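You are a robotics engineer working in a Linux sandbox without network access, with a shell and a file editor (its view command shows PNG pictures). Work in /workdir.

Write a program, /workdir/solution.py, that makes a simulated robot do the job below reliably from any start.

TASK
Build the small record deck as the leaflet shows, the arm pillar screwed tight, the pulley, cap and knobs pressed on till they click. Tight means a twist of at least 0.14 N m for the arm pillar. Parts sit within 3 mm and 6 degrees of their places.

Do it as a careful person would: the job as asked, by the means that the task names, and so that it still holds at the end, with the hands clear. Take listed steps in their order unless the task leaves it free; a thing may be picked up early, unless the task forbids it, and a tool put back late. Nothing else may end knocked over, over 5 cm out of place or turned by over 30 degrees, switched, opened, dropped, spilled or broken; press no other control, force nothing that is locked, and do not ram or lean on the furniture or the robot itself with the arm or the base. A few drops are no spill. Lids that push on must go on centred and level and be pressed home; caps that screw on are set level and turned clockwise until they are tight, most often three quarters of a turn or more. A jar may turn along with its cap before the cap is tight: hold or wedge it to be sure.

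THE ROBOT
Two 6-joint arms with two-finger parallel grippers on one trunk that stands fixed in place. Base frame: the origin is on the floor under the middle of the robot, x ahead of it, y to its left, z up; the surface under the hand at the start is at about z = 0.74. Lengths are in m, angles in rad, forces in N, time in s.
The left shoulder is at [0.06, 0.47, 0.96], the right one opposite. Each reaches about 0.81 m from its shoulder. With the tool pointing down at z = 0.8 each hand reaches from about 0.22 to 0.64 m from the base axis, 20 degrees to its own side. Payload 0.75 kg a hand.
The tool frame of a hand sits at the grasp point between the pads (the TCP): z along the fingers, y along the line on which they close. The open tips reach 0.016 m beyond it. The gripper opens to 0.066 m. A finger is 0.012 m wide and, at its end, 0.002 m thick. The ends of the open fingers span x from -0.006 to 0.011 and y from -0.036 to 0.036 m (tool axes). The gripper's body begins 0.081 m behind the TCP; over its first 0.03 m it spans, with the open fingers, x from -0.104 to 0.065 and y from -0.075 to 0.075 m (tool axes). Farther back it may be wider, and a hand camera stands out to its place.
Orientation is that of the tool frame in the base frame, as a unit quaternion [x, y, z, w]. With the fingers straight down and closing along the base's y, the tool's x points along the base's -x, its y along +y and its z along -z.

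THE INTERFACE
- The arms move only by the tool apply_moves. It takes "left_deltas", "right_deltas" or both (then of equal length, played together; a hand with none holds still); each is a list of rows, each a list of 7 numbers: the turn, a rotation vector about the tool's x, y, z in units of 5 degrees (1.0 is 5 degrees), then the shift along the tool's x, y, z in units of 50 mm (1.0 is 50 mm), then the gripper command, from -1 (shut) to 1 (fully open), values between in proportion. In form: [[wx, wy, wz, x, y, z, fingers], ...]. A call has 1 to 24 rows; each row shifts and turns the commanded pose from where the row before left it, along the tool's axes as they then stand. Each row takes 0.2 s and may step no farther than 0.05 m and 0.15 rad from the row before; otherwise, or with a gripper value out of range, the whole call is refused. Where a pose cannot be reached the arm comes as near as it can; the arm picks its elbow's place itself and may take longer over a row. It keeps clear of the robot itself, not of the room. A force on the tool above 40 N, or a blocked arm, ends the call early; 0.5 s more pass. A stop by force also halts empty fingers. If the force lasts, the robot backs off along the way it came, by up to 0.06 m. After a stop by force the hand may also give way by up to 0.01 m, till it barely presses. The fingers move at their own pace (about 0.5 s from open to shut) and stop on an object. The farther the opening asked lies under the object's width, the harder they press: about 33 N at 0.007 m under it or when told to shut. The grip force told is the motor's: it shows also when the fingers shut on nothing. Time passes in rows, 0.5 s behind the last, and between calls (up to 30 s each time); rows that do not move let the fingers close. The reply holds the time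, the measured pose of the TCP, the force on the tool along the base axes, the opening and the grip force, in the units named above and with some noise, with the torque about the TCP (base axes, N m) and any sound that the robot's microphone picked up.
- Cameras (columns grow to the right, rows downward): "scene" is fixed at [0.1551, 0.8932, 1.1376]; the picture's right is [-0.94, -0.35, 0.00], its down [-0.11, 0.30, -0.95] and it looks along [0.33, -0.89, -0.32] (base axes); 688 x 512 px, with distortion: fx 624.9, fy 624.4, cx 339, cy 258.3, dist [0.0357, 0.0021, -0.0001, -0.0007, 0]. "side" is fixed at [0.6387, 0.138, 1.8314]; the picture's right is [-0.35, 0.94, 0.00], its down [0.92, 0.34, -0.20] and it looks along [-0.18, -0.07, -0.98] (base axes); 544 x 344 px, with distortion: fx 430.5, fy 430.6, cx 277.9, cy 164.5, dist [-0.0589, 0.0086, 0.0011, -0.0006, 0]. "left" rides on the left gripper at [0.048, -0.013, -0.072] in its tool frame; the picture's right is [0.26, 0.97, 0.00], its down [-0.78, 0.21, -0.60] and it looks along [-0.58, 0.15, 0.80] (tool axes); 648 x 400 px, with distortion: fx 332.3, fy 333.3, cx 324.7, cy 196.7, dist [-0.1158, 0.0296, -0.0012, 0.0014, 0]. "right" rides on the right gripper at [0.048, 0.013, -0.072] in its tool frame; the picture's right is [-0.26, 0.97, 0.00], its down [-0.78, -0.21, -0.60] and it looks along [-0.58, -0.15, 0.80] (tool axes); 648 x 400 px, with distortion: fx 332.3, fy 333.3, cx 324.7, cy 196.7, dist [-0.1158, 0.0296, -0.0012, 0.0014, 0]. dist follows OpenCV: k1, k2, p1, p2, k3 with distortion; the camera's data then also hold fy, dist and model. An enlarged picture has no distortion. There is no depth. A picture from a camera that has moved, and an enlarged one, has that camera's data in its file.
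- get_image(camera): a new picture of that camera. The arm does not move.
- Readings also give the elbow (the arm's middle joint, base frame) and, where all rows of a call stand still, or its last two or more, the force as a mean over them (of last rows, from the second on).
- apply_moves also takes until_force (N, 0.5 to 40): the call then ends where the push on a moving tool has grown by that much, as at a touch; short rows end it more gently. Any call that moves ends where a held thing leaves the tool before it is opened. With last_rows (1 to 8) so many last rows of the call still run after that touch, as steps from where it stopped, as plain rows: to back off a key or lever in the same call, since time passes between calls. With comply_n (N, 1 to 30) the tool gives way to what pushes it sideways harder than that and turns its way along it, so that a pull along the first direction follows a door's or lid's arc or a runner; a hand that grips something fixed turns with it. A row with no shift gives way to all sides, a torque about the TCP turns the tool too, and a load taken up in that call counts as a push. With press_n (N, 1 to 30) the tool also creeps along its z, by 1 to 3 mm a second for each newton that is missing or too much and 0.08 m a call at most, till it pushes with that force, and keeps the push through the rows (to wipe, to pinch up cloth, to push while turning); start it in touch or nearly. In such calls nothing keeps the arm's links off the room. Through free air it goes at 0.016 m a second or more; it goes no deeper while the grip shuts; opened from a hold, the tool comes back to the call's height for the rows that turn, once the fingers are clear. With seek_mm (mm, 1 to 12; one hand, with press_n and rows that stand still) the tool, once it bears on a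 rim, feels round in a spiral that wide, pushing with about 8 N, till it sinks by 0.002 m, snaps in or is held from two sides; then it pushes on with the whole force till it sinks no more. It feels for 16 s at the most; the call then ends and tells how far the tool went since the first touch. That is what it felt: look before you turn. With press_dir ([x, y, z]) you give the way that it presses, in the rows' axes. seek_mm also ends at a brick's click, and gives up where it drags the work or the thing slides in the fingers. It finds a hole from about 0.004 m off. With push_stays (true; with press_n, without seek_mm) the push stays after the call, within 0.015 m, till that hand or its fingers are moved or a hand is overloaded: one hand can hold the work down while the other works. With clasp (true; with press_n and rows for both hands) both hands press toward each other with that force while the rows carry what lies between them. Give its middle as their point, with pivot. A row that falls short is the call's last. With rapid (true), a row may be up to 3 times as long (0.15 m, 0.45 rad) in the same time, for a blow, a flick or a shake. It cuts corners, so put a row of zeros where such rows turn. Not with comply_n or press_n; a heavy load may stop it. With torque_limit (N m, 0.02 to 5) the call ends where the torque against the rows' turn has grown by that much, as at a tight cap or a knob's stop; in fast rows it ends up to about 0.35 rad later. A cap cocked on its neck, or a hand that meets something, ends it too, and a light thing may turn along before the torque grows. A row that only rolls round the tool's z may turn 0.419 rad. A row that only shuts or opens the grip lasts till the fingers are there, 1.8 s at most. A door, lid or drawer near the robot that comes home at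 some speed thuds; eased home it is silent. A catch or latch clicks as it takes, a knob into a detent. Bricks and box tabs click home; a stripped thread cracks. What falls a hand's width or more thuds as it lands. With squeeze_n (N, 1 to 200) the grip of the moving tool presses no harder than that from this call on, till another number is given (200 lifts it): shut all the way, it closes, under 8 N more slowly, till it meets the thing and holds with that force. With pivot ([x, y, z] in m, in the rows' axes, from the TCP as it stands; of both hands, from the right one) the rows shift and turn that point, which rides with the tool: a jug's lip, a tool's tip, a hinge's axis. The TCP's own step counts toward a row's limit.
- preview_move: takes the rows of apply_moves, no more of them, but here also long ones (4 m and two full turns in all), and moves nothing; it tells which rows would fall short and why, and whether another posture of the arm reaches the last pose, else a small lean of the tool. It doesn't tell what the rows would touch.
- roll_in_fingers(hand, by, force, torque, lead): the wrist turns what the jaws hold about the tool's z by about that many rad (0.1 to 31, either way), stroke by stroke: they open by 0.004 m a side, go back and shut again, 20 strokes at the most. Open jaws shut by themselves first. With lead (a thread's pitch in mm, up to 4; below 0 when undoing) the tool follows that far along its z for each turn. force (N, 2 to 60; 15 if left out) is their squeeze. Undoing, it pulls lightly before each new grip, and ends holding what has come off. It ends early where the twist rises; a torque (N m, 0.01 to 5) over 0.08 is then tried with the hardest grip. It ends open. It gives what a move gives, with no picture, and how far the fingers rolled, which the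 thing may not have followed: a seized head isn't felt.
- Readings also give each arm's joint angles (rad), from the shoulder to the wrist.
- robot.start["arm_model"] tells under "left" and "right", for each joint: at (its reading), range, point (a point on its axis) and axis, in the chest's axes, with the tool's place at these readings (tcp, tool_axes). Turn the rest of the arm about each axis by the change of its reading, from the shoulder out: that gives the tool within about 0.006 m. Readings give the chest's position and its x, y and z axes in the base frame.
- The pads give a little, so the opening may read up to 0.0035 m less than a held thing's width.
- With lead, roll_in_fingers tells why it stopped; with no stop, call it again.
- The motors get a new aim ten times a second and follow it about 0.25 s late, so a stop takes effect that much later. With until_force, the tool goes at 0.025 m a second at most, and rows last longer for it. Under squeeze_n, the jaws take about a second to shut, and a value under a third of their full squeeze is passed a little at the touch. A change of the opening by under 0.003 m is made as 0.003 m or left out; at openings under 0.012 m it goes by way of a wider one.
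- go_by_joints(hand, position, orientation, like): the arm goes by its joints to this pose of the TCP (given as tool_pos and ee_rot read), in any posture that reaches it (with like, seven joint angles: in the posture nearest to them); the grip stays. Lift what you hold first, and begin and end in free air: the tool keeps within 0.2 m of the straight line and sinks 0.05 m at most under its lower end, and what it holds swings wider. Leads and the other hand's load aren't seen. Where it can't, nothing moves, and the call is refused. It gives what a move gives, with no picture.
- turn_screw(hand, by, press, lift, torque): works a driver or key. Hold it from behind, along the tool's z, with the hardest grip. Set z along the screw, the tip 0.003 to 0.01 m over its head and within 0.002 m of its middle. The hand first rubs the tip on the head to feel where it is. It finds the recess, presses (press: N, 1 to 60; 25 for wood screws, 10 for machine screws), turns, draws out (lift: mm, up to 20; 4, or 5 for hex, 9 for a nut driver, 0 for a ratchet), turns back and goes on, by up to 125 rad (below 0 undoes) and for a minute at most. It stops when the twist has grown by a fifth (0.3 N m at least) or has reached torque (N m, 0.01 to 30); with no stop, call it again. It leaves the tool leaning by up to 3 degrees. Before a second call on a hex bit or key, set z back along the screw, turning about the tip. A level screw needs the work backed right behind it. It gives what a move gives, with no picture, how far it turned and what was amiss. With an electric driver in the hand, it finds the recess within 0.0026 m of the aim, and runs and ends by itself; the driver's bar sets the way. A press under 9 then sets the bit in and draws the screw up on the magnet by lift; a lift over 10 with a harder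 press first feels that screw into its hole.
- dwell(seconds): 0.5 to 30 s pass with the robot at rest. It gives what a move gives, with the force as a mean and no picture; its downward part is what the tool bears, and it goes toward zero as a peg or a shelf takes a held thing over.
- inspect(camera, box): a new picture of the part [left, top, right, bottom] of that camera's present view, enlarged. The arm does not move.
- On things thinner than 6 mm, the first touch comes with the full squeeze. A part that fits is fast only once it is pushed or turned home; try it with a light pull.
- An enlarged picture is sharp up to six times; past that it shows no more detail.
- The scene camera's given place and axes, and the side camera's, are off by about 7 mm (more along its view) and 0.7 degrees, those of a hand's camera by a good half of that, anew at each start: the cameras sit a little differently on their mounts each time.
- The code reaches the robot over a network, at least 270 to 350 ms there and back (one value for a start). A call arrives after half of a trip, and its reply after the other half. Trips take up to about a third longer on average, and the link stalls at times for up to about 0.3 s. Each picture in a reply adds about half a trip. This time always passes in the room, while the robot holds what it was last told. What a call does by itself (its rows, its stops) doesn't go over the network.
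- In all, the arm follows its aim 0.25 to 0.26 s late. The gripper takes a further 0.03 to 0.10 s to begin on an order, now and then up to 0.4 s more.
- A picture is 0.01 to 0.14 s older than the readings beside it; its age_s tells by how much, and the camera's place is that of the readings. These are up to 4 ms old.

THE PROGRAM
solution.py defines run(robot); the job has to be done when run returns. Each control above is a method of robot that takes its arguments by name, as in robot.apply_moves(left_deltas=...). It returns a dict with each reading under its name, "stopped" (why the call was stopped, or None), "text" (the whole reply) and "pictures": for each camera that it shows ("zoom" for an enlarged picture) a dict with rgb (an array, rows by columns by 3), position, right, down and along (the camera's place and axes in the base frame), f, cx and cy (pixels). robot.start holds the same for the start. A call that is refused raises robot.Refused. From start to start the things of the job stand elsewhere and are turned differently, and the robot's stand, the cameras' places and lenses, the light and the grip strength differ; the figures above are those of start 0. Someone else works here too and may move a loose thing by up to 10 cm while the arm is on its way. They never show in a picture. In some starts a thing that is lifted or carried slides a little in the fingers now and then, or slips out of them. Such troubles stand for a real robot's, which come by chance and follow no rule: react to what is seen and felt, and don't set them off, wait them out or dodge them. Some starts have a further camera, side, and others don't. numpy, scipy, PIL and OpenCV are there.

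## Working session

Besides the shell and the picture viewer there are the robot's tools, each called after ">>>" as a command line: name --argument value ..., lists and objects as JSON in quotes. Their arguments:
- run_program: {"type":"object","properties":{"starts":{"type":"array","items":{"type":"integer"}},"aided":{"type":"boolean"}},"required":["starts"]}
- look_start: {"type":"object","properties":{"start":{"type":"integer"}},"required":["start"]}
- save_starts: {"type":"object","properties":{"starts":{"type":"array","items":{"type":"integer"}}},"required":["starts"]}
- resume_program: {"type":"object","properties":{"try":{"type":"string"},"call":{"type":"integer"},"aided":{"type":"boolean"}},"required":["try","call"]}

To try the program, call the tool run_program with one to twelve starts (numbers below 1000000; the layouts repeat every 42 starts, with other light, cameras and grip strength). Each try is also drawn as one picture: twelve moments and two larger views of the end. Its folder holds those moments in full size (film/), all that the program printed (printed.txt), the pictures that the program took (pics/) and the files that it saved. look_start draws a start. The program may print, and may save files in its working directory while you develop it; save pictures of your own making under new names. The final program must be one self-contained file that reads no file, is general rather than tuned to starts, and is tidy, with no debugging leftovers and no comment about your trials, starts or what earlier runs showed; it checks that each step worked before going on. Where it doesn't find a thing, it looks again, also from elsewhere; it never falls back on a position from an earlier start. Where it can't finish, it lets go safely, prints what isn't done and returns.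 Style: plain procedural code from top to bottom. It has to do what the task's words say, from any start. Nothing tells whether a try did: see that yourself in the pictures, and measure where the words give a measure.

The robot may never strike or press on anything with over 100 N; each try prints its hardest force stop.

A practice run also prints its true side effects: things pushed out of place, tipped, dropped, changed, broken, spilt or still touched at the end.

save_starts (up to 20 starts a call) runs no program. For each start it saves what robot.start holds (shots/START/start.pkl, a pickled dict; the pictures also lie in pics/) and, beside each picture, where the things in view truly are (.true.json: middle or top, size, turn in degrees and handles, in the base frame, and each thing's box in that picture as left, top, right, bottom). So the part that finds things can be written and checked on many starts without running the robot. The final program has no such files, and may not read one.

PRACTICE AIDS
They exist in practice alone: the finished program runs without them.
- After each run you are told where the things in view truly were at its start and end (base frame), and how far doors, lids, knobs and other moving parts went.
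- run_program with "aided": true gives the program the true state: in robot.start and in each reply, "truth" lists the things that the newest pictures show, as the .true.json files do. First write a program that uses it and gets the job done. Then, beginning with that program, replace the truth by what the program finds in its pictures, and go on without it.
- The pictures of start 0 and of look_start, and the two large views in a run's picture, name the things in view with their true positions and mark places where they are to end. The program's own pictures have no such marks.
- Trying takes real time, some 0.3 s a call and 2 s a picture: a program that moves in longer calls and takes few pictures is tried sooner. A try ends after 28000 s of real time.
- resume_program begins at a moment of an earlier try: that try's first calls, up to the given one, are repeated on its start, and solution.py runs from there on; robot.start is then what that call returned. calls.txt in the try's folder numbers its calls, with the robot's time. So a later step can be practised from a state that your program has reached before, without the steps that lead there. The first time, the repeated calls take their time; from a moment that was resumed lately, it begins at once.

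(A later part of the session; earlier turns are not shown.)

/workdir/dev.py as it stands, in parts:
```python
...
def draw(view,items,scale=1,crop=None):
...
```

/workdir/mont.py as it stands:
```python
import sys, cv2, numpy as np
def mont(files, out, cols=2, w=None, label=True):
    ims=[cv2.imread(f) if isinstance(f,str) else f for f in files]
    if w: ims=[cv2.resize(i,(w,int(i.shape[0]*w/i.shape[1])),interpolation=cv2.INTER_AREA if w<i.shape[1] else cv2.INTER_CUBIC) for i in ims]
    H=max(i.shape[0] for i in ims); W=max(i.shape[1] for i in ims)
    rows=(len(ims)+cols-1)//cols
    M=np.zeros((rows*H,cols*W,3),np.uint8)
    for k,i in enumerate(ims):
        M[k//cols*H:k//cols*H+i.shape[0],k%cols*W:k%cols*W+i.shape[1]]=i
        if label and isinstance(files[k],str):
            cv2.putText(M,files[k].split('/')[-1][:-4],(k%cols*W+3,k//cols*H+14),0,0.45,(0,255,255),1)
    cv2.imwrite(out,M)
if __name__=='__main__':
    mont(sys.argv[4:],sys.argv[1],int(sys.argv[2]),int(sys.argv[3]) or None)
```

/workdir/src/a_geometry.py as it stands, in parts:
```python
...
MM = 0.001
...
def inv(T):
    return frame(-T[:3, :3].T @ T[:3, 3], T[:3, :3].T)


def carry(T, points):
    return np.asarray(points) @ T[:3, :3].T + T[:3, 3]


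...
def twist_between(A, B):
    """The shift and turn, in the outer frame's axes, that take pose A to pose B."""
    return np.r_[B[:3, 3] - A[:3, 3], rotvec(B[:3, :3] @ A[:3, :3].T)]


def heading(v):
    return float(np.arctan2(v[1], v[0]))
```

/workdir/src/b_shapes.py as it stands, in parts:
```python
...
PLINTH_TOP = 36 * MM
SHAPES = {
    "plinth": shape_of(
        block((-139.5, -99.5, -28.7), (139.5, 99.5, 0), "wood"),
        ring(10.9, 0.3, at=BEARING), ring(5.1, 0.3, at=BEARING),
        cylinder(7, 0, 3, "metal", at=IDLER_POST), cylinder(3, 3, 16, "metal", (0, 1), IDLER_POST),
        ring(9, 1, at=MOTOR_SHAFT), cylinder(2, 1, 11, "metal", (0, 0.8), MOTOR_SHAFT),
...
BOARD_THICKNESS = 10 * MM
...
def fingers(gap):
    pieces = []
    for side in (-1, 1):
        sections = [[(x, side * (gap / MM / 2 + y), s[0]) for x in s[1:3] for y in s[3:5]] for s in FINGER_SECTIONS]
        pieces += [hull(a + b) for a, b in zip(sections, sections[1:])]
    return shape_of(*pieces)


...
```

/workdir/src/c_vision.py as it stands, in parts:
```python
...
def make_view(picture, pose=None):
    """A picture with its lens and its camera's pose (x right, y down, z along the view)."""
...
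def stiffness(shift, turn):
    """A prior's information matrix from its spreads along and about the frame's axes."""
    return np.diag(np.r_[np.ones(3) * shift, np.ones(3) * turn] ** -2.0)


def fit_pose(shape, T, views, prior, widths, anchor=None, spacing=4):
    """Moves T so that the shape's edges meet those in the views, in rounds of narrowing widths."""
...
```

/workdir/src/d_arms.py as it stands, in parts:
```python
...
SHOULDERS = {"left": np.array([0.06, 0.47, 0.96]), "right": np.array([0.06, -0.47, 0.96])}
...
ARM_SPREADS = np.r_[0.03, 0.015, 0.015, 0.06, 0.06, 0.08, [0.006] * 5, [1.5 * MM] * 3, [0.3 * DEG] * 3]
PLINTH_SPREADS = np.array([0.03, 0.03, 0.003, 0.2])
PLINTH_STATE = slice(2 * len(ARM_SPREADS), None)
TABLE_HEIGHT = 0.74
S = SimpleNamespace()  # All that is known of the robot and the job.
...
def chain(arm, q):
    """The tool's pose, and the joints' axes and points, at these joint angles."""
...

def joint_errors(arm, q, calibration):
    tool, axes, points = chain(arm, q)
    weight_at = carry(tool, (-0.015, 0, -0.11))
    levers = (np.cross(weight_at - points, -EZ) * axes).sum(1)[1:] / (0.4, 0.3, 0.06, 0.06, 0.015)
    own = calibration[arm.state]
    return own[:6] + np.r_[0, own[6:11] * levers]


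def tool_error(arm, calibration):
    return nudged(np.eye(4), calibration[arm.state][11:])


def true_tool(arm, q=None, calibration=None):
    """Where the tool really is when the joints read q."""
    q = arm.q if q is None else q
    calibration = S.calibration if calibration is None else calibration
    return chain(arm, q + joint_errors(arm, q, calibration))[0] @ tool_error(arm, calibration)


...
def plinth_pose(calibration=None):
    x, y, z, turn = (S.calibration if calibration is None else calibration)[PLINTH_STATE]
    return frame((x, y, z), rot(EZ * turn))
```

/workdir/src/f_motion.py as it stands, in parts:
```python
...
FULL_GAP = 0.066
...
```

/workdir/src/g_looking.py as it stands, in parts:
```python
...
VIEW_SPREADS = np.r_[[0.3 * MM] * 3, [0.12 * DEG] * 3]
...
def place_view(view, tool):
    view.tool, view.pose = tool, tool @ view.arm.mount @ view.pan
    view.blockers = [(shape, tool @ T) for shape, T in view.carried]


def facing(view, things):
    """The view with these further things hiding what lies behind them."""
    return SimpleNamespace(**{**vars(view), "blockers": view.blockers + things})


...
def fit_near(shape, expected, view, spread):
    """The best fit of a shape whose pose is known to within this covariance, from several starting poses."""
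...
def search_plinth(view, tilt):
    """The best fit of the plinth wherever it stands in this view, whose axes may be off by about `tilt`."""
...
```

```bash
cd /workdir && cat src/g_looking.py src/y_dev.py exp/run_survey.py dev.py mk py
```

```text
# ---------------------------------------------------------------- looking and calibrating

SIGHT_SLOPE = 27 * DEG  # The middle of what the fingers leave free, as an angle from the tool's axis.
CALIBRATION_VIEWS = ((0.3, 0, 0.6, 0), (0.27, -0.9, 0.5, 0.35), (0.24, -1.7, 0.3, 0.3), (0.22, 0, 0.95, 0),
                     (0.26, 0.9, 0.5, -0.35), (0.24, 1.7, 0.3, -0.3), (0.2, 0, 0.55, 0))
VIEW_SPREADS = np.r_[[0.3 * MM] * 3, [0.12 * DEG] * 3]


def tool_turned(azimuth, tilt, lean=0.0):
    """The tool's axes with the fingers tilted from straight down toward the azimuth and leant sideways."""
    return rot(EZ * azimuth) @ rot(-EY * tilt) @ rot(EX * lean) @ np.diag([-1.0, 1, -1])


def shot(arm):
    """A picture from a hand's camera."""
    view = make_view(S.robot.get_image(camera=arm.name)["pictures"][arm.name])
    arm.q = joints_at(arm, view.pose @ inv(arm.given_mount), arm.q)
    view.arm, view.q, view.pan = arm, arm.q, np.eye(4)
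    view.carried = [(fingers(arm.gap), np.eye(4))] + ([(arm.held.shape, arm.grasp)] if arm.held else [])
    place_view(view, true_tool(arm))
    return view


def close_up(view, points):
    """An enlarged picture round these points from where the view was just taken."""
    pixels, (rows, columns) = project(view, points)[0], view.rgb.shape[:2]
    share = np.clip((np.ptp(pixels, axis=0) / (columns, rows)).max() * 1.15 + 0.04, 0.25, 0.9)
    half = share * np.array([columns, rows]) / 2
    middle = np.clip((pixels.min(0) + pixels.max(0)) / 2, half, (columns, rows) - half)
    box = [int(value) for value in np.r_[middle - half, middle + half]]
    zoom = make_view(S.robot.inspect(camera=view.arm.name, box=box)["pictures"]["zoom"])
    zoom.arm, zoom.q, zoom.carried = view.arm, view.q, view.carried
    zoom.pan = frame(R=(inv(chain(view.arm, view.q)[0] @ view.arm.given_mount) @ zoom.pose)[:3, :3])
    place_view(zoom, view.tool)
    return zoom


def place_view(view, tool):
    view.tool, view.pose = tool, tool @ view.arm.mount @ view.pan
    view.blockers = [(shape, tool @ T) for shape, T in view.carried]


def facing(view, things):
    """The view with these further things hiding what lies behind them."""
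    return SimpleNamespace(**{**vars(view), "blockers": view.blockers + things})


def fit_mount(arm, views):
    """Finds how the camera sits on the hand from its pictures of the open fingers."""
    views = [SimpleNamespace(**{**vars(view), "pose": arm.given_mount, "blockers": []}) for view in views]
    shape, eye = finger_edges(arm.gap), arm.given_mount[:3, 3]
    lever = np.eye(6)
    lever[:3, 3:] = np.cross(eye, np.eye(3))
    prior = lever.T @ stiffness(3 * MM, 0.25 * DEG) @ lever
    fits = [fit_pose(shape, frame(T[:3, 3]), views, prior, np.array([3, 2, 1, 0.7, 0.5, 0.3]) * MM, np.eye(4))
            for view in views for _, T in shift_search(shape, np.eye(4), view, 10 * MM, 0.7 * MM, 2)]
    arm.mount = inv(max(fits, key=lambda fit: fit.score).pose) @ arm.given_mount


def sight_plinth(view, things=()):
    """Fits the plinth in a view, feeds that into the calibration and lays the view where the plinth says it was."""
    shape, tool = SHAPES["plinth"], true_tool(view.arm, view.q)
    place_view(view, tool)

    def appearance(calibration):
        return tool @ inv(true_tool(view.arm, view.q, calibration)) @ plinth_pose(calibration)

    def slopes_at(calibration):
        return np.array([twist_between(appearance(calibration), appearance(calibration + step))
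                         for step in 1e-5 * np.eye(len(calibration))]).T / 1e-5

    expected, slopes = plinth_pose(), slopes_at(S.calibration)
    lever = np.eye(6)
    lever[:3, 3:] = np.cross(expected[:3, 3] - view.tool[:3, 3], np.eye(3))
    jitter = lever @ np.diag(VIEW_SPREADS ** 2) @ lever.T
    spread = slopes @ S.doubt @ slopes.T + jitter
    fit = fit_near(shape, expected, facing(view, list(things)), spread)
    surprise = twist_between(expected, fit.pose)
    if fit.score < 0.42 or fit.count < 60 or surprise @ np.linalg.solve(spread, surprise) > 40:
        return False
    seen = fit.information - np.linalg.inv(spread)
    weight = np.linalg.solve(np.eye(6) + seen @ spread, seen)
    estimate = S.calibration
    for _ in range(3):
        miss = twist_between(appearance(estimate), fit.pose) + slopes @ (estimate - S.calibration)
        estimate = S.calibration + S.doubt @ slopes.T @ np.linalg.solve(slopes @ S.doubt @ slopes.T + jitter, miss)
        slopes = slopes_at(estimate)
    S.calibration, S.doubt = estimate, S.doubt - S.doubt @ slopes.T @ weight @ slopes @ S.doubt
    place_view(view, plinth_pose() @ inv(fit.pose) @ view.tool)
    return True


def fit_near(shape, expected, view, spread):
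    """The best fit of a shape whose pose is known to within this covariance, from several starting poses."""
    prior = np.linalg.inv(spread)
    corners = carry(expected, shape.corners) - expected[:3, 3]
    reach = np.sqrt(np.trace(spread[:3, :3]) + np.trace(spread[3:, 3:]) * (corners ** 2).sum(1).mean() / 2)
    starts = [expected]
    if reach > 2.5 * MM:
        draws = np.random.default_rng(0).multivariate_normal(np.zeros(6), spread, int(min(60, reach / (0.6 * MM))))
        found = [hit for draw in draws for hit in shift_search(shape, nudged(expected, draw), view, 2 * reach, 2 * MM)]
        starts += [T for _, T in sorted(found, key=lambda hit: -hit[0])[:6]]
    widths = [w * MM for w in (4, 2.5, 1.5, 1, 0.7, 0.4, 0.3) if w * MM < 1.5 * reach + 0.5 * MM]
    return max((fit_pose(shape, T, [view], prior, widths, expected) for T in starts), key=lambda fit: fit.score)


def search_plinth(view, tilt):
    """The best fit of the plinth wherever it stands in this view, whose axes may be off by about `tilt`."""
    shape, found = SHAPES["plinth"], []
    height = TABLE_HEIGHT + BOARD_THICKNESS + PLINTH_TOP
    for x in (0.42, 0.48, 0.54):
        for y in (-0.15, -0.05, 0.05):
            for turn in np.arange(0, np.pi, 5 * DEG):
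                found += shift_search(shape, frame((x, y, height), rot(EZ * turn)), view, 0.04, 4 * MM)
    widths, prior = np.array([8, 5, 3, 2, 1.2, 0.8, 0.5]) * MM, stiffness(0.03, (tilt, tilt, 0.1))
    fits = []
    for _, T in sorted(found, key=lambda hit: -hit[0])[:20]:
        for turn in (0, np.pi):
            flat = frame(on_level(view, project(view, T[:3, 3])[0], height)[0], rot(EZ * (heading(T[:3, 0]) + turn)))
            fits.append(fit_pose(shape, flat, [view], prior, widths))
    return max(fits, key=lambda fit: fit.score * min(1, fit.count / 200))


def viewpoint(arm, target, distance, turn, slope, lean=0.0):
    """The free tool pose nearest to one that sees the target from this far, with the line of sight this far
    turned from the arm's own heading and sloped from the vertical."""
    outward, options = heading(target - arm.shoulder), []
    sight = np.array([-np.sin(SIGHT_SLOPE), 0, np.cos(SIGHT_SLOPE)])
    for more_turn in (0, -0.4, 0.4, -0.8, 0.8, -1.3, 1.3):
        for more_slope in np.arange(-0.3, 0.8, 0.1):
            for farther in (0, 0.03, 0.07):
                R = tool_turned(outward + turn + more_turn, slope + more_slope - SIGHT_SLOPE, lean)
                T = frame(target - R @ (arm.mount[:3, 3] + sight * (distance + farther)), R)
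                options.append((abs(more_turn) + 2 * abs(more_slope) + 10 * farther, T))
    poses = np.array([T for _, T in sorted(options, key=lambda option: option[0])])
    poses = poses[within_reach(arm, poses, 0.03)]
    poses = poses[clearance(ground_map(bodies()), poses, hand_points(FULL_GAP)[0], 1) > 0.012]
    return poses[0] if len(poses) else None


def look(arm, target, distance, turn=0.0, slope=0.5, lean=0.0):
    T = viewpoint(arm, np.array(target), distance, turn, slope, lean)
    if T is None:
        return None
    go(arm, T)
    if arm.opening < FULL_GAP and not arm.held:
        set_fingers(arm, FULL_GAP)
    return shot(arm)


def start_up(robot):
    S.robot, S.reading, S.board, S.parts, S.arms = robot, robot.start, None, [], []
    for n, name in enumerate(("left", "right")):
        arm = SimpleNamespace(name=name, shoulder=SHOULDERS[name], held=None, grasp=None, opening=FULL_GAP,
                              state=slice(n * len(ARM_SPREADS), (n + 1) * len(ARM_SPREADS)))
        arm.given_mount = arm.mount = inv(read_tool(arm)) @ given_camera(robot.start["pictures"][name])
        S.arms.append(arm)
    S.calibration = np.r_[np.zeros(2 * len(ARM_SPREADS)), 0.48, 0, TABLE_HEIGHT + BOARD_THICKNESS + PLINTH_TOP, 0]
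    S.doubt = np.diag(np.r_[ARM_SPREADS, ARM_SPREADS, PLINTH_SPREADS] ** 2)
    take_reading(robot.start)
    for arm in S.arms:
        arm.lag, arm.aim = USUAL_LAG.copy(), arm.q - USUAL_LAG - FRICTION_BAND / 2


def calibrate():
    """Finds the plinth and, from many views of it, how far each arm's readings are off."""
    coarse = search_plinth(make_view(S.robot.start["pictures"]["scene"]), 0.012).pose
    S.calibration[PLINTH_STATE] = coarse[0, 3], coarse[1, 3], S.calibration[PLINTH_STATE][2], heading(coarse[:3, 0])
    doubt, views = S.doubt, []
    for arm in S.arms[::-1]:
        own = []
        for distance, turn, slope, lean in CALIBRATION_VIEWS:
            view = look(arm, plinth_pose()[:3, 3], distance, turn, slope, lean)
            own += [view] if view else []
        fit_mount(arm, own)
        views += [(view, sight_plinth(view)) for view in own]
    S.doubt = doubt
    return [(view, sight_plinth(view)) for view, _ in views]


def find_board(views):
    height, found = plinth_pose()[2, 3] - PLINTH_TOP, []
    for x in np.arange(-0.09, 0.091, 0.015):
        for y in np.arange(-0.09, 0.091, 0.015):
            T = frame(plinth_pose()[:3, 3] * (1, 1, 0) + (x, y, height), rot(EZ * -np.pi / 2))
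            found.append(T)
    return found


# ================================================================ development hooks
import pickle, time, traceback
np.set_printoptions(precision=3,suppress=True,linewidth=220)
U6=np.r_[[1000]*3,[57.3]*3]
DEV=SimpleNamespace(views=[],calls=[],notes=[],truth={},n=0)
NAMES={'deck plinth':'plinth','idler wheel':'idler','platter spindle':'spindle','deck platter':'platter','record weight':'weight','arm rest':'rest','tone arm':'arm','counterweight':'counterweight','headshell':'headshell','motor pulley':'pulley','arm pillar':'pillar','pivot cap':'cap','deck knob':'knob'}
class Spy:
    def __init__(s,r): s.r=r; s.start=r.start; s.Refused=r.Refused
    def __getattr__(s,name):
        def call(**k):
            r=getattr(s.r,name)(**k); DEV.n+=1
            DEV.calls.append((name,k,{a:b for a,b in r.items() if a!='pictures'}))
            if 'truth' in r: DEV.last_truth=r['truth']
            return r
        return call
def dev_draw(view,items,scale=1,crop=None):
    img=np.ascontiguousarray(view.rgb[:,:,::-1])
    if scale!=1: img=cv2.resize(img,None,fx=scale,fy=scale,interpolation=cv2.INTER_CUBIC)
    allp=[]
    for k,(shape,T) in enumerate(items):
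        e,px,n,d=visible_edges(shape,T,view,4/scale)
        px=(px+0.5)*scale-0.5; allp.append(px)
        for p in px: cv2.circle(img,(int(p[0]*16),int(p[1]*16)),10,[(0,255,0),(255,0,255),(0,255,255),(255,255,0)][k%4],-1,cv2.LINE_AA,4)
    return img
def dev_pack(v):
    d={k:x for k,x in vars(v).items() if k not in('levels','cache','arm','blockers','carried','rgb')}
    d['png']=cv2.imencode('.png',v.rgb)[1]; d['arm']=v.arm.name; d['gap']=v.arm.gap
    return d
def dev_dump(**more):
    pickle.dump(dict(views=[dev_pack(v) for v in DEV.views],calls=DEV.calls,notes=DEV.notes,cal=S.calibration,doubt=S.doubt,
        mounts={a.name:(a.mount,a.given_mount) for a in S.arms},**more),open('dev.pkl','wb'))
def run(robot):
    robot=Spy(robot); start_up(robot)
    truth=robot.start['truth']
    try:
        res=calibrate(); DEV.views+=[v for v,_ in res]
        print([ok for _,ok in res]); print(S.calibration*1000); print(np.sqrt(np.diag(S.doubt))*1000)
        print('plinth',[t for t in truth if t['name']=='deck plinth'][0])
        B=[t for t in truth if 'board' in t['name']][0]
        S.board=frame([*B['centre'][:2],0.75],rot(EZ*B['yaw']*DEG))
        for arm,side in ((S.arms[0],-1),(S.arms[1],1)):
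            for x,y,d,turn,slope in ((0,-130,.27,0,.45),(200,-110,.27,0.5,.45),(350,-110,.27,-0.5,.5),(350,90,.27,0.5,.55),(200,90,.27,-0.5,.55),(0,140,.27,0,.3)):
                v=look(arm,carry(S.board,np.array([side*x,y,0])*MM),d,side*turn,slope)
                if v: v.ok=sight_plinth(v); v.survey=True; DEV.views.append(v); print(arm.name,x,y,v.ok,twist_between(true_tool(arm),v.tool)*U6)
        if robot.start['right_tool_pos'][2]*1e4%3<1:
            arm=S.arms[1]; rng=np.random.default_rng(0)
            for k in range(4):
                P=plinth_pose()[:3,3]*(1,1,0)+(-0.05,-0.08,0.86); T=frame(P,tool_turned(heading(P-arm.shoulder)+rng.uniform(-.5,.5),rng.uniform(0.2,.6)))
                go(arm,T); print('go',twist_between(true_tool(arm),T)*U6)
                for j in range(6):
                    T=shifted(T,rng.normal(size=3)*(0.004 if j%2 else 0.001)); out=[]
                    for _ in range(3):
                        glide(arm,T,0.006); out.append(twist_between(true_tool(arm),T)[:3]*1000)
                    print(*out,arm.lag*1000)
    except Exception: traceback.print_exc()
    dev_dump(truth=truth); print('calls',DEV.n)
import os, glob, pickle, json, sys, time
ROOT=os.path.dirname(os.path.abspath(__file__)) if '__file__' in globals() and 'dev.py' in __file__ else '/workdir'
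def source(): return ''.join(open(f).read() for f in sorted(glob.glob('/workdir/src/[a-w]_*.py')))
exec(compile(source(),'lib','exec'))
np.set_printoptions(precision=3,suppress=True,linewidth=200)
from mont import mont
def draw(view,items,scale=1,crop=None):
    img=np.ascontiguousarray(view.rgb[:,:,::-1]); 
    if scale!=1: img=cv2.resize(img,None,fx=scale,fy=scale,interpolation=cv2.INTER_CUBIC)
    allp=[]
    for k,(shape,T) in enumerate(items):
        e,px,n,d=visible_edges(shape,T,view,3/scale)
        px=(px+0.5)*scale-0.5; allp.append(px)
        for p in px: cv2.circle(img,(int(p[0]*16),int(p[1]*16)),8,[(0,255,0),(255,0,255),(0,255,255),(255,255,0)][k%4],-1,cv2.LINE_AA,4)
    if crop and len(allp[0]):
        lo=np.maximum(allp[0].min(0)-crop,0).astype(int); hi=(allp[0].max(0)+crop).astype(int); img=img[lo[1]:hi[1],lo[0]:hi[0]]
    return img
def fitsz(img,w,h):
    s=min(w/img.shape[1],h/img.shape[0]); return cv2.resize(img,None,fx=s,fy=s,interpolation=cv2.INTER_AREA if s<1 else cv2.INTER_CUBIC)
NAMES={'deck plinth':'plinth','idler wheel':'idler','platter spindle':'spindle','deck platter':'platter','record weight':'weight','arm rest':'rest','tone arm':'arm','counterweight':'counterweight','headshell':'headshell','motor pulley':'pulley','arm pillar':'pillar','pivot cap':'cap','deck knob':'knob'}
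def true_pose(t):
    n=NAMES[t['name']]; R=rot(EZ*t['yaw']*DEG); c=np.array(t['centre'])
    if n=='plinth': return frame([c[0],c[1],0.75+PLINTH_TOP],R)
    if n=='counterweight': R=R@rot(EX*np.pi/2)
    s=SHAPES[n].corners; return frame(c-R@(s.min(0)+s.max(0))/2,R)
#!/bin/bash
# mk [extra.py]: builds solution.py from the sources; with an argument adds the dev hooks and that file
cd /workdir
if [ -n "$1" ]; then cat src/[a-w]_*.py src/y_dev.py "$@" > solution.py; else cat src/[a-w]_*.py > solution.py; fi
python3 -m pyflakes solution.py 2>/dev/null | head; python3 -c "import ast;ast.parse(open('solution.py').read())"; wc -l solution.py
#!/bin/bash
cd /workdir; rm -f tmp/a.png; PYTHONPATH=/workdir:$PYTHONPATH OPENBLAS_NUM_THREADS=1 exec python3 "$@"
```

View /workdir/start0/pics/000_scene.png

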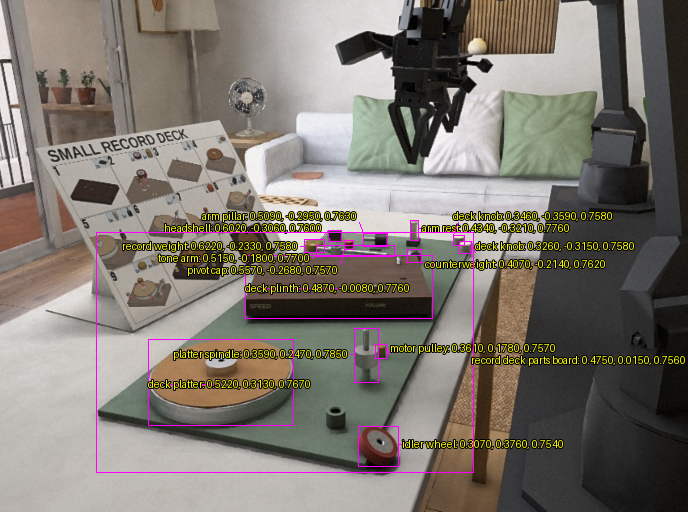

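```bash
cd /workdir && ls runs/007_start0 runs/007_start0/pics | head -50; cat runs/007_start0/printed.txt | head -80; cat shots/0/pics/*scene*.true.json | head -c 3000
```

```text
runs/007_start0:
calls.txt
dev.pkl
film
film.png
pics
printed.txt
solution.py

runs/007_start0/pics:
000_left.json
000_left.png
000_right.json
000_right.png
000_scene.json
000_scene.png
000_side.json
000_side.png
004_right.json
004_right.png
007_right.json
007_right.png
009_right.json
009_right.png
012_right.json
012_right.png
014_right.json
014_right.png
017_right.json
017_right.png
020_right.json
020_right.png
024_left.json
024_left.png
027_left.json
027_left.png
030_left.json
030_left.png
033_left.json
033_left.png
035_left.json
035_left.png
038_left.json
038_left.png
041_left.json
041_left.png
044_left.json
044_left.png
046_left.json
046_left.png
solution.py:889: RuntimeWarning: covariance is not symmetric positive-semidefinite.
  draws = np.random.default_rng(0).multivariate_normal(np.zeros(6), spread, int(min(60, reach / (0.6 * MM))))
[True, True, False, True, False, False, True, True, True, True, False, True, True, True]
[   71.303  -273.472   262.764  -125.187  -252.882   120.333    56.092    73.031  -144.938   155.334   -37.951     5.559   -29.006   -25.347   -64.316   112.666    73.575   -29.144   105.708   -64.666    28.077
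    72.195   -80.347   -69.882   -14.941   -18.268   -80.009   -11.986    10.53     17.978    11.93     53.891    43.899     0.491   466.516     4.314   794.341 -2878.134]
[24.244 94.844 83.568 41.439 76.544 47.288 21.226 21.983 40.729 46.665 22.048  2.531  8.431  4.982 21.922 23.761  6.206 16.649 21.56  27.041 19.163 24.229 21.777 14.48   7.051  6.049 19.985  6.661  3.403  4.947  3.607
 19.02   9.939  5.224  4.375  2.547  6.291 23.803]
plinth {'name': 'deck plinth', 'centre': [0.487, -0.008, 0.776], 'size': [0.28, 0.2, 0.052], 'yaw': -160.0, 'tilt': 0, 'foot_top_z': [0.75, 0.802]}
left 0 -130 False [0. 0. 0. 0. 0. 0.]
left 200 -110 False [0. 0. 0. 0. 0. 0.]
left 350 -110 False [0. 0. 0. 0. 0. 0.]
left 350 90 False [0. 0. 0. 0. 0. 0.]
left 200 90 False [0. 0. 0. 0. 0. 0.]
left 0 140 False [0. 0. 0. 0. 0. 0.]
right 0 -130 False [0. 0. 0. 0. 0. 0.]
right 200 -110 False [0. 0. 0. 0. 0. 0.]
right 350 -110 False [0. 0. 0. 0. 0. 0.]
right 350 90 False [0. 0. 0. 0. 0. 0.]
right 200 90 False [0. 0. 0. 0. 0. 0.]
right 0 140 False [0. 0. 0. 0. 0. 0.]
go [ 4.458  4.284  2.819  0.773 -0.814 -0.034]
[ 3.721  0.205 -0.644] [2.763 4.692 3.55 ] [3.516 3.255 1.571] [-2.088  8.253  0.738 -3.759  0.653 -3.511]
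[2.868 3.887 1.572] [2.98  1.254 1.915] [4.165 3.365 3.496] [-4.754 10.557  2.12   2.212 -0.486 -8.973]
[1.903 3.164 3.595] [4.102 2.326 1.362] [ 2.586  2.121 -0.53 ] [-2.728  9.013  0.752 -9.392 -3.714  1.656]
[4.64  2.926 3.919] [2.172 2.239 0.486] [5.509 2.459 1.537] [-0.294  7.999  6.314 -8.019 -4.786  3.344]
[3.043 2.784 1.737] [4.03  4.437 3.988] [2.503 1.943 0.664] [ -1.459   9.914   9.443 -13.51   -7.079   6.504]
[ 1.93  -0.999 -1.108] [4.879 3.891 2.718] [ 1.51   2.089 -0.767] [ -2.367   9.129  -3.113 -11.691  -1.17    4.997]
go [ 5.023  4.935  4.707  0.983 -1.226  0.095]
[ 1.745  0.941 -0.672] [2.414 3.184 1.905] [1.729 4.477 2.769] [-4.36   7.966  3.542 -2.009 -7.692 -5.542]
[3.177 3.728 2.718] [2.981 3.007 2.631] [ 1.981  2.407 -0.441] [-1.999  7.837  2.067 -0.445 -4.978 -0.407]
[2.149 4.659 1.849] [1.043 0.423 0.905] [2.035 4.278 3.59 ] [-5.439 11.035  0.419  0.357 -0.245 -5.054]
[3.879 3.227 3.223] [ 1.314  1.18  -0.921] [4.32  5.379 5.063] [-2.817 11.486  7.033 -0.43  -3.982 -1.936]
[ 2.096  1.701 -0.363] [2.434 2.231 1.974] [3.242 5.168 2.57 ] [-4.076 10.789  2.251  0.457  2.102 -3.823]
[ 0.339  1.874 -0.606] [4.752 4.171 4.087] [2.505 1.412 0.449] [-1.585  7.688  3.545 -5.68  -5.498 -0.246]
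go [ 2.384  2.59   1.128  0.626 -0.855  0.006]
[3.077 3.064 1.049] [4.459 2.145 3.582] [2.787 2.915 1.533] [-3.172  6.871  1.913 -8.033 -4.033  2.412]
[4.737 2.649 2.532] [1.651 2.442 0.427] [4.229 3.133 5.595] [-2.732  8.899  4.382 -6.213 -7.046 -0.136]
[5.084 4.088 1.428] [1.904 1.133 0.574] [2.655 4.851 5.115] [ -2.93    9.314   5.712 -11.673  -4.143   0.911]
[3.814 1.373 1.179] [5.064 3.704 2.601] [2.952 1.174 0.937] [-0.39   7.679  5.223 -7.87  -1.623  1.354]
[2.04  1.473 1.669] [4.563 4.507 3.672] [ 1.215  0.373 -1.314] [-0.576  9.631  0.608 -8.011 -5.95   4.495]
[4.338 3.129 1.316] [2.781 3.453 3.694] [2.353 3.102 2.69 ] [-1.612  9.455  4.564 -6.466 -3.168  0.6  ]
go [ 2.085  1.604 -0.783  0.565 -0.423 -0.347]
[3.416 2.841 1.363] [2.407 1.323 1.09 ] [5.256 5.066 7.015] [-0.102  7.575  6.817 -5.264 -7.638  1.337]
[ 2.23   2.406 -0.5  ] [4.077 2.176 2.993] [2.426 1.991 2.791] [ -2.129  10.545   1.419   0.211 -10.064  -0.685]
[5.244 4.998 4.458] [2.86  3.427 0.963] [ 3.67   1.008 -0.137] [-1.202  9.209  0.825 -2.794  0.994  0.679]
[1.849 3.132 1.175] [1.54  1.582 1.509] [3.886 4.779 2.919] [-1.819  9.842  0.735 -9.032  2.173  1.129]
[3.178 2.199 1.805] [ 1.708  1.108 -0.95 ] [4.698 4.922 4.82 ] [-1.677  9.961  0.033 -8.854  1.61  -2.379]
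[3.873 2.765 1.735] [1.71  1.915 0.146] [2.902 3.652 4.178] [-2.109  8.453  3.45  -5.823 -7.221 -4.466]
calls 131
{"time_s": 0.0, "things": [{"name": "deck plinth", "centre": [0.487, -0.008, 0.776], "size": [0.28, 0.2, 0.052], "yaw": -160.0, "tilt": 0, "foot_top_z": [0.75, 0.802], "box": [245, 255, 432, 318]}, {"name": "idler wheel", "centre": [0.307, 0.376, 0.754], "size": [0.04, 0.04, 0.012], "yaw": -104.0, "tilt": 27, "foot_top_z": [0.738, 0.771], "box": [358, 426, 398, 466]}, {"name": "platter spindle", "centre": [0.359, 0.247, 0.785], "size": [0.028, 0.028, 0.07], "yaw": 160.0, "tilt": 0, "foot_top_z": [0.75, 0.82], "box": [354, 328, 378, 382]}, {"name": "deck platter", "centre": [0.522, 0.313, 0.767], "size": [0.17, 0.17, 0.034], "yaw": 60.0, "tilt": 0, "foot_top_z": [0.75, 0.784], "box": [148, 339, 293, 425]}, {"name": "record weight", "centre": [0.622, -0.233, 0.758], "size": [0.04, 0.04, 0.016], "yaw": 126.0, "tilt": 0, "foot_top_z": [0.75, 0.766], "box": [304, 239, 324, 252]}, {"name": "arm rest", "centre": [0.434, -0.321, 0.776], "size": [0.018, 0.012, 0.05], "yaw": -89.0, "tilt": 0, "foot_top_z": [0.75, 0.801], "box": [410, 220, 418, 240]}, {"name": "tone arm", "centre": [0.515, -0.18, 0.77], "size": [0.022, 0.154, 0.016], "yaw": -89.0, "tilt": 0, "foot_top_z": [0.762, 0.778], "box": [316, 245, 394, 256]}, {"name": "counterweight", "centre": [0.407, -0.214, 0.762], "size": [0.024, 0.018, 0.024], "yaw": -156.0, "tilt": 0, "foot_top_z": [0.75, 0.774], "box": [407, 249, 421, 262]}, {"name": "headshell", "centre": [0.602, -0.306, 0.76], "size": [0.016, 0.03, 0.021], "yaw": -69.0, "tilt": 0, "foot_top_z": [0.75, 0.771], "box": [328, 230, 341, 241]}, {"name": "motor pulley", "centre": [0.361, 0.178, 0.757], "size": [0.014, 0.014, 0.015], "yaw": 28.0, "tilt": 0, "foot_top_z":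 [0.75, 0.765], "box": [375, 344, 386, 358]}, {"name": "arm pillar", "centre": [0.509, -0.295, 0.763], "size": [0.026, 0.026, 0.049], "yaw": -171.0, "tilt": 90, "foot_top_z": [0.75, 0.776], "box": [363, 233, 387, 246]}, {"name": "pivot cap", "centre": [0.557, -0.268, 0.757], "size": [0.019, 0.019, 0.014], "yaw": 42.0, "tilt": 0, "foot_top_z": [0.75, 0.764], "box": [344, 240, 353, 249]}, {"name": "deck knob", "centre": [0.346, -0.359, 0.758], "size": [0.022, 0.022, 0.016], "yaw": -60.0, "tilt": 0, "foot_top_z": [0.75, 0.766], "box": [453, 235, 464, 245]}, {"name": "deck knob", "centre": [0.326, -0.315, 0.758], "size": [0.022, 0.022, 0.016], "yaw": 117.0, "tilt": 0, "foot_top_z": [0.75, 0.766], "box": [459, 241, 471, 253]}, {"name": "record deck parts board", "centre": [0.475, 0.015, 0.756], "size": [0.78, 0.32, 0.032], "yaw": -89.0, "tilt": 0, "foot_top_z": [0.74, 0.772], "box": [96, 232, 473, 472]}]}
```

```bash
cd /workdir && python3 - <<'E'
import re
s=open('src/g_looking.py').read()
a=s.index('def sight_plinth'); b=s.index('def fit_near')
new='''def sighting_slopes(arm, q, point):
    """How a thing at this point, seen from the hand, seems to shift and turn with each term of the calibration."""
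    tool, axes, points = chain(arm, q + joint_errors(arm, q, S.calibration))
    joints = np.c_[np.cross(axes, point - points), axes].T
    turns = np.c_[np.cross(tool[:3, :3].T, point - tool[:3, 3]), tool[:3, :3].T].T
    slopes = np.zeros((6, len(S.calibration)))
    slopes[:, arm.state] = np.c_[joints, joints[:, 1:] * gravity_levers(arm, q),
                                 np.r_[tool[:3, :3], np.zeros((3, 3))], turns]
    return slopes


PLINTH_SLOPES = np.c_[np.zeros((6, 2 * len(ARM_SPREADS))), np.eye(6)[:, [0, 1, 2, 5]]]


def view_jitter(view, point):
    """The covariance that play in the joints adds to a pose measured from the hand."""
    lever = np.eye(6)
    lever[:3, 3:] = np.cross(point - view.tool[:3, 3], np.eye(3))
    return lever @ np.diag(VIEW_SPREADS ** 2) @ lever.T


def solve_calibration():
    """Fits the calibration to all sightings of the plinth; odd ones count for little."""
    mean, prior = S.prior[0], np.linalg.inv(S.prior[1])
    for tolerance in (3000, 300, 30, 30):
        information, gradient = prior.copy(), prior @ (mean - S.calibration)
        for seen in S.sightings:
            miss = twist_between(plinth_pose(), true_tool(seen.arm, seen.q) @ seen.in_hand)
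            slopes = PLINTH_SLOPES - sighting_slopes(seen.arm, seen.q, plinth_pose()[:3, 3])
            seen.oddness = miss @ seen.weight @ miss
            weighted = slopes.T @ seen.weight / (1 + seen.oddness / tolerance)
            information, gradient = information + weighted @ slopes, gradient + weighted @ miss
        S.doubt = np.linalg.inv(information)
        S.calibration = S.calibration + S.doubt @ gradient


def loosen_plinth(shift, turn):
    """Allows for the plinth having been moved by about this much since it was last seen."""
    more = np.zeros(len(S.calibration))
    more[PLINTH_STATE] = shift, shift, 0, turn
    S.doubt = (S.doubt + S.doubt.T) / 2 + np.diag(more ** 2)
    S.prior, S.sightings = (S.calibration.copy(), S.doubt), []


def sight_plinth(view, things=()):
    """Fits the plinth in a view, feeds that into the calibration and lays the view where the plinth says it was."""
    shape, expected = SHAPES["plinth"], plinth_pose()
    place_view(view, true_tool(view.arm, view.q))
    slopes, jitter = PLINTH_SLOPES - sighting_slopes(view.arm, view.q, expected[:3, 3]), view_jitter(view, expected[:3, 3])
    spread, clear = slopes @ S.doubt @ slopes.T + jitter, facing(view, list(things))
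    fit = fit_near(shape, expected, clear, (spread + spread.T) / 2)
    view.fit = fit
    if fit.score < 0.42 or fit.count < 60:
        return False
    free = fit_pose(shape, fit.pose, [clear], stiffness(10 * MM, 0.1), [0.3 * MM])
    S.sightings = [seen for seen in S.sightings if seen.rgb is not view.rgb] + [SimpleNamespace(
        arm=view.arm, q=view.q, rgb=view.rgb, in_hand=inv(view.tool) @ free.pose,
        weight=np.linalg.inv(np.linalg.inv(free.information) + jitter))]
    solve_calibration()
    place_view(view, plinth_pose() @ inv(fit.pose) @ view.tool)
    return True


'''
s=s[:a]+new+s[b:]
s=s.replace('''    S.doubt = np.diag(np.r_[ARM_SPREADS, ARM_SPREADS, PLINTH_SPREADS] ** 2)
''','''    S.doubt = np.diag(np.r_[ARM_SPREADS, ARM_SPREADS, PLINTH_SPREADS] ** 2)
    loosen_plinth(0, 0)
''')
s=s.replace('''    doubt, views = S.doubt, []
''','''    loosen_plinth(0, 0)
    views = []
''').replace('''    S.doubt = doubt
''','')
open('src/g_looking.py','w').write(s)
s=open('src/d_arms.py').read()
a=s.index('def joint_errors'); b=s.index('def tool_error')
s=s[:a]+'''def gravity_levers(arm, q):
    """The load of gravity on each joint but the waist, as a share of the usual."""
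    tool, axes, points = chain(arm, q)
    lever = carry(tool, (-0.015, 0, -0.11)) - points
    return (lever[:, 0] * axes[:, 1] - lever[:, 1] * axes[:, 0])[1:] / (0.4, 0.3, 0.06, 0.06, 0.015)


def joint_errors(arm, q, calibration):
    own = calibration[arm.state]
    return own[:6] + np.r_[0, own[6:11] * gravity_levers(arm, q)]


'''+s[b:]
open('src/d_arms.py','w').write(s)
E
cat >> dev.py <<'E'
class FakeRobot: pass
def load(run):
    """offline state from a run's dev.pkl"""
    import glob
    d=pickle.load(open(glob.glob(f'/workdir/runs/{run}*/dev.pkl')[0],'rb'))
    S.board,S.parts,S.arms=None,[],[]
    for n,name in enumerate(('left','right')):
        S.arms.append(SimpleNamespace(name=name,shoulder=SHOULDERS[name],held=None,grasp=None,opening=FULL_GAP,gap=0.066,state=slice(n*len(ARM_SPREADS),(n+1)*len(ARM_SPREADS)),mount=d['mounts'][name][0],given_mount=d['mounts'][name][1]))
    views=[]
    for p in d['views']:
        p=dict(p); rgb=cv2.imdecode(p.pop('png'),1); arm=S.arms[p.pop('arm')=='right']
        v=SimpleNamespace(**p,rgb=rgb,levels=[rgb.astype(np.float32)],cache={},arm=arm)
        v.carried=[(fingers(v.gap),np.eye(4))]; place_view(v,v.tool); views.append(v)
    S.calibration,S.doubt=d['cal'],d['doubt']; S.prior=(S.calibration.copy(),S.doubt); S.sightings=[]
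    return d,views
U6=np.r_[[1000]*3,[57.3]*3]
E
cat > exp/c1.py <<'E'
from dev import *
for run,st in (('007_start0',0),('007_start1',1)):
    d,views=load(run)
    start=pickle.load(open(f'shots/{st}/start.pkl','rb'))
    S.calibration = np.r_[np.zeros(2 * len(ARM_SPREADS)), 0.48, 0, TABLE_HEIGHT + BOARD_THICKNESS + PLINTH_TOP, 0]
    S.doubt = np.diag(np.r_[ARM_SPREADS, ARM_SPREADS, PLINTH_SPREADS] ** 2)
    coarse = search_plinth(make_view(start["pictures"]["scene"]), 0.012).pose
    S.calibration[PLINTH_STATE] = coarse[0, 3], coarse[1, 3], S.calibration[PLINTH_STATE][2], heading(coarse[:3, 0])
    loosen_plinth(0,0)
    ims=[]
    for v in views:
        t=time.time(); e=plinth_pose(); ok=sight_plinth(v)
        print(v.arm.name,ok,round(v.fit.score,2),v.fit.count,twist_between(e,v.fit.pose)*U6,round(time.time()-t,1))
        ims.append(draw(v,[(SHAPES['plinth'],plinth_pose())]))
    print(np.array([s.oddness for s in S.sightings]).round(0))
    print(S.calibration*1000); print(np.sqrt(np.diag(S.doubt))*1000)
    print([t for t in d['truth'] if t['name']=='deck plinth'][0])
    mont(ims[:16],f'tmp/c{st}.png',4,480)
E
./py exp/c1.py
```

```text
right True 0.72 256 [-1.192 10.296  3.251  1.62   0.239 -3.887] 1.4
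right True 0.67 262 [-3.247 -0.094 -0.737 -0.009  0.375  0.001] 0.2
right True 0.71 257 [ 1.025  0.358 -0.269  0.165 -0.095 -0.101] 0.0
right True 0.71 256 [ 0.468  0.012  0.524  0.009 -0.069  0.012] 0.0
right True 0.69 368 [-0.246  0.447  0.109 -0.04  -0.012 -0.05 ] 0.0
right True 0.78 322 [ 0.088  0.256 -0.356 -0.031 -0.11  -0.087] 0.0
right True 0.78 282 [ 0.038  0.227  0.117  0.034 -0.064  0.037] 0.0
left True 0.8 337 [-10.429   8.968  -2.686  -1.033   4.496   1.709] 1.0
left True 0.83 349 [ 0.225  0.202 -0.241  0.159 -0.158 -0.05 ] 0.2
left True 0.79 276 [ 1.161 -0.885 -0.074 -0.133 -0.244 -0.016] 0.0
left True 0.8 355 [-0.37   0.212  0.069 -0.155 -0.053 -0.056] 0.0
left True 0.8 290 [ 0.577  0.251  0.088  0.065 -0.054  0.033] 0.0
left True 0.78 279 [-0.131  0.342  0.377  0.15   0.064  0.04 ] 0.0
left True 0.8 301 [-0.101  0.13  -0.142 -0.086  0.038  0.09 ] 0.0
left True 0.78 418 [-0.276 -0.115 -0.145  0.05   0.034  0.028] 0.0
left True 0.71 229 [-0.726  0.029 -0.243 -0.037  0.042 -0.015] 0.0
left False 0.0 0 [0. 0. 0. 0. 0. 0.] 0.0
left False 0.0 0 [0. 0. 0. 0. 0. 0.] 0.0
left True 0.82 86 [ 0.085 -0.073  0.084 -0.037 -0.019 -0.003] 0.0
left True 0.77 239 [-0.129  0.145 -0.188 -0.03   0.061  0.117] 0.0
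right True 0.75 388 [-0.611 -1.289 -0.626 -0.091 -0.006 -0.029] 0.1
right True 0.67 394 [ 1.692 -0.351  0.699  0.044 -0.108 -0.097] 0.1
right False 0.23 16 [ 0.832 -0.293  0.375  0.009 -0.067 -0.05 ] 0.0
right False 0.33 13 [ 0.209 -0.021 -0.029 -0.003 -0.008 -0.02 ] 0.0
right False 0.6 44 [-0.083  0.225  0.161  0.035  0.018  0.002] 0.0
right True 0.76 240 [-0.302 -0.015  0.53   0.012  0.053 -0.002] 0.1
[1. 1. 2. 3. 1. 2. 0. 1. 1. 2. 1. 1. 3. 1. 2. 4. 2. 2. 5. 4. 4.]
[  -38.073     6.561    -9.368    68.773   -31.662   -14.902     0.198    -0.46     -0.829     0.046    -0.253    -0.568    -0.56      0.529    -2.584    -2.202    -0.064    -6.114     3.277
    -6.662   -14.815    27.959   -45.267    -1.531    -0.308     0.159     1.27      1.656    -0.569     0.497    -0.175     1.918    -3.494    -0.194   488.165   -13.819   787.291 -2814.26 ]
[1.269 5.562 5.077 1.616 2.879 5.528 2.366 4.908 4.271 2.708 3.651 0.278 0.283 0.943 1.579 1.513 5.225 1.274 5.682 5.455 1.771 3.423 5.627 2.47  5.138 4.831 2.936 3.878 0.326 0.297 1.029 1.685 1.607
 5.225 0.583 0.655 1.386 1.298]
{'name': 'deck plinth', 'centre': [0.487, -0.008, 0.776], 'size': [0.28, 0.2, 0.052], 'yaw': -160.0, 'tilt': 0, 'foot_top_z': [0.75, 0.802]}
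right True 0.77 292 [ 10.168 -20.317  -8.227  -3.631   0.305   0.26 ] 1.6
right True 0.78 408 [-0.037  0.814  0.751  0.121  0.175  0.002] 0.2
right True 0.79 290 [ 0.979  0.458  0.987  0.086 -0.433 -0.128] 0.0
right True 0.78 378 [-0.547  0.644  0.411  0.038 -0.     0.019] 0.2
right True 0.79 274 [ 0.648 -0.375 -0.225 -0.012 -0.076 -0.044] 0.0
right True 0.8 261 [ 0.384  0.072  0.168 -0.138  0.039  0.153] 0.0
right True 0.81 309 [ 0.173 -0.527 -0.19   0.005 -0.016 -0.019] 0.0
left True 0.79 323 [-0.997 -6.152 -1.667  0.608  0.894  0.345] 1.0
left True 0.79 282 [-0.169  0.211 -0.45   0.109 -0.157 -0.225] 0.2
left True 0.73 325 [ 0.557  0.691 -0.451  0.264 -0.156 -0.005] 0.0
left True 0.79 322 [-0.416 -0.012  0.083 -0.032 -0.144  0.071] 0.0
left True 0.78 375 [ 0.353 -0.324  0.629 -0.075 -0.024  0.005] 0.0
left True 0.8 310 [-0.324  0.023 -0.081  0.017 -0.018 -0.043] 0.0
left True 0.77 288 [ 0.455  0.12   0.343  0.02  -0.054  0.059] 0.0
left True 0.76 412 [-0.273 -0.592  0.024 -0.117  0.001  0.   ] 0.1
left True 0.76 373 [-0.767 -0.033 -0.58   0.022  0.04  -0.034] 0.1
left False 0.75 17 [ 0.037 -0.136  0.391 -0.032 -0.019 -0.003] 0.0
left False 0.0 0 [0. 0. 0. 0. 0. 0.] 0.0
left True 0.63 71 [-0.1    0.304 -0.203  0.037 -0.002 -0.008] 0.0
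left True 0.69 173 [-0.127  0.062 -0.04   0.019  0.082  0.084] 0.0
right True 0.84 380 [-0.282  1.018 -0.276  0.102  0.066  0.041] 0.1
right True 0.66 354 [-1.28   0.253 -0.155  0.082  0.079  0.08 ] 0.1
right False 0.08 3 [-0.003 -0.018 -0.055 -0.005  0.002 -0.   ] 0.0
right False 0.0 0 [0. 0. 0. 0. 0. 0.] 0.0
right False 0.62 41 [-0.143 -0.55  -0.419 -0.061 -0.016  0.01 ] 0.0
right True 0.75 108 [ 0.169 -0.296  0.01  -0.05  -0.026  0.05 ] 0.1
[1. 1. 1. 4. 2. 3. 1. 2. 1. 1. 1. 2. 1. 2. 1. 2. 0. 2. 1. 3. 3.]
[  15.208   -5.458    0.637   -8.073   -9.913   31.458    0.905    1.998    0.485   -0.978   -1.433   -0.29     0.137   -0.337   -3.133   -1.354    0.135   -8.05    -4.115   -5.028   43.056  -41.529
   -4.223    1.972    0.182    0.522   -1.832   -0.481   -0.422   -0.237   -0.852    5.694   -3.807   -0.018  495.978   31.555  788.522 1422.953]
[1.3   5.942 5.317 1.541 3.132 5.572 2.549 5.073 4.523 2.785 3.679 0.307 0.266 0.984 1.534 1.658 5.225 1.344 5.94  5.331 1.642 2.861 5.581 2.547 5.132 4.775 2.887 3.789 0.32  0.276 0.997 1.56  1.532
 5.225 0.639 0.731 1.373 1.36 ]
{'name': 'deck plinth', 'centre': [0.489, 0.027, 0.776], 'size': [0.28, 0.2, 0.052], 'yaw': 81.0, 'tilt': 0, 'foot_top_z': [0.75, 0.802]}
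```

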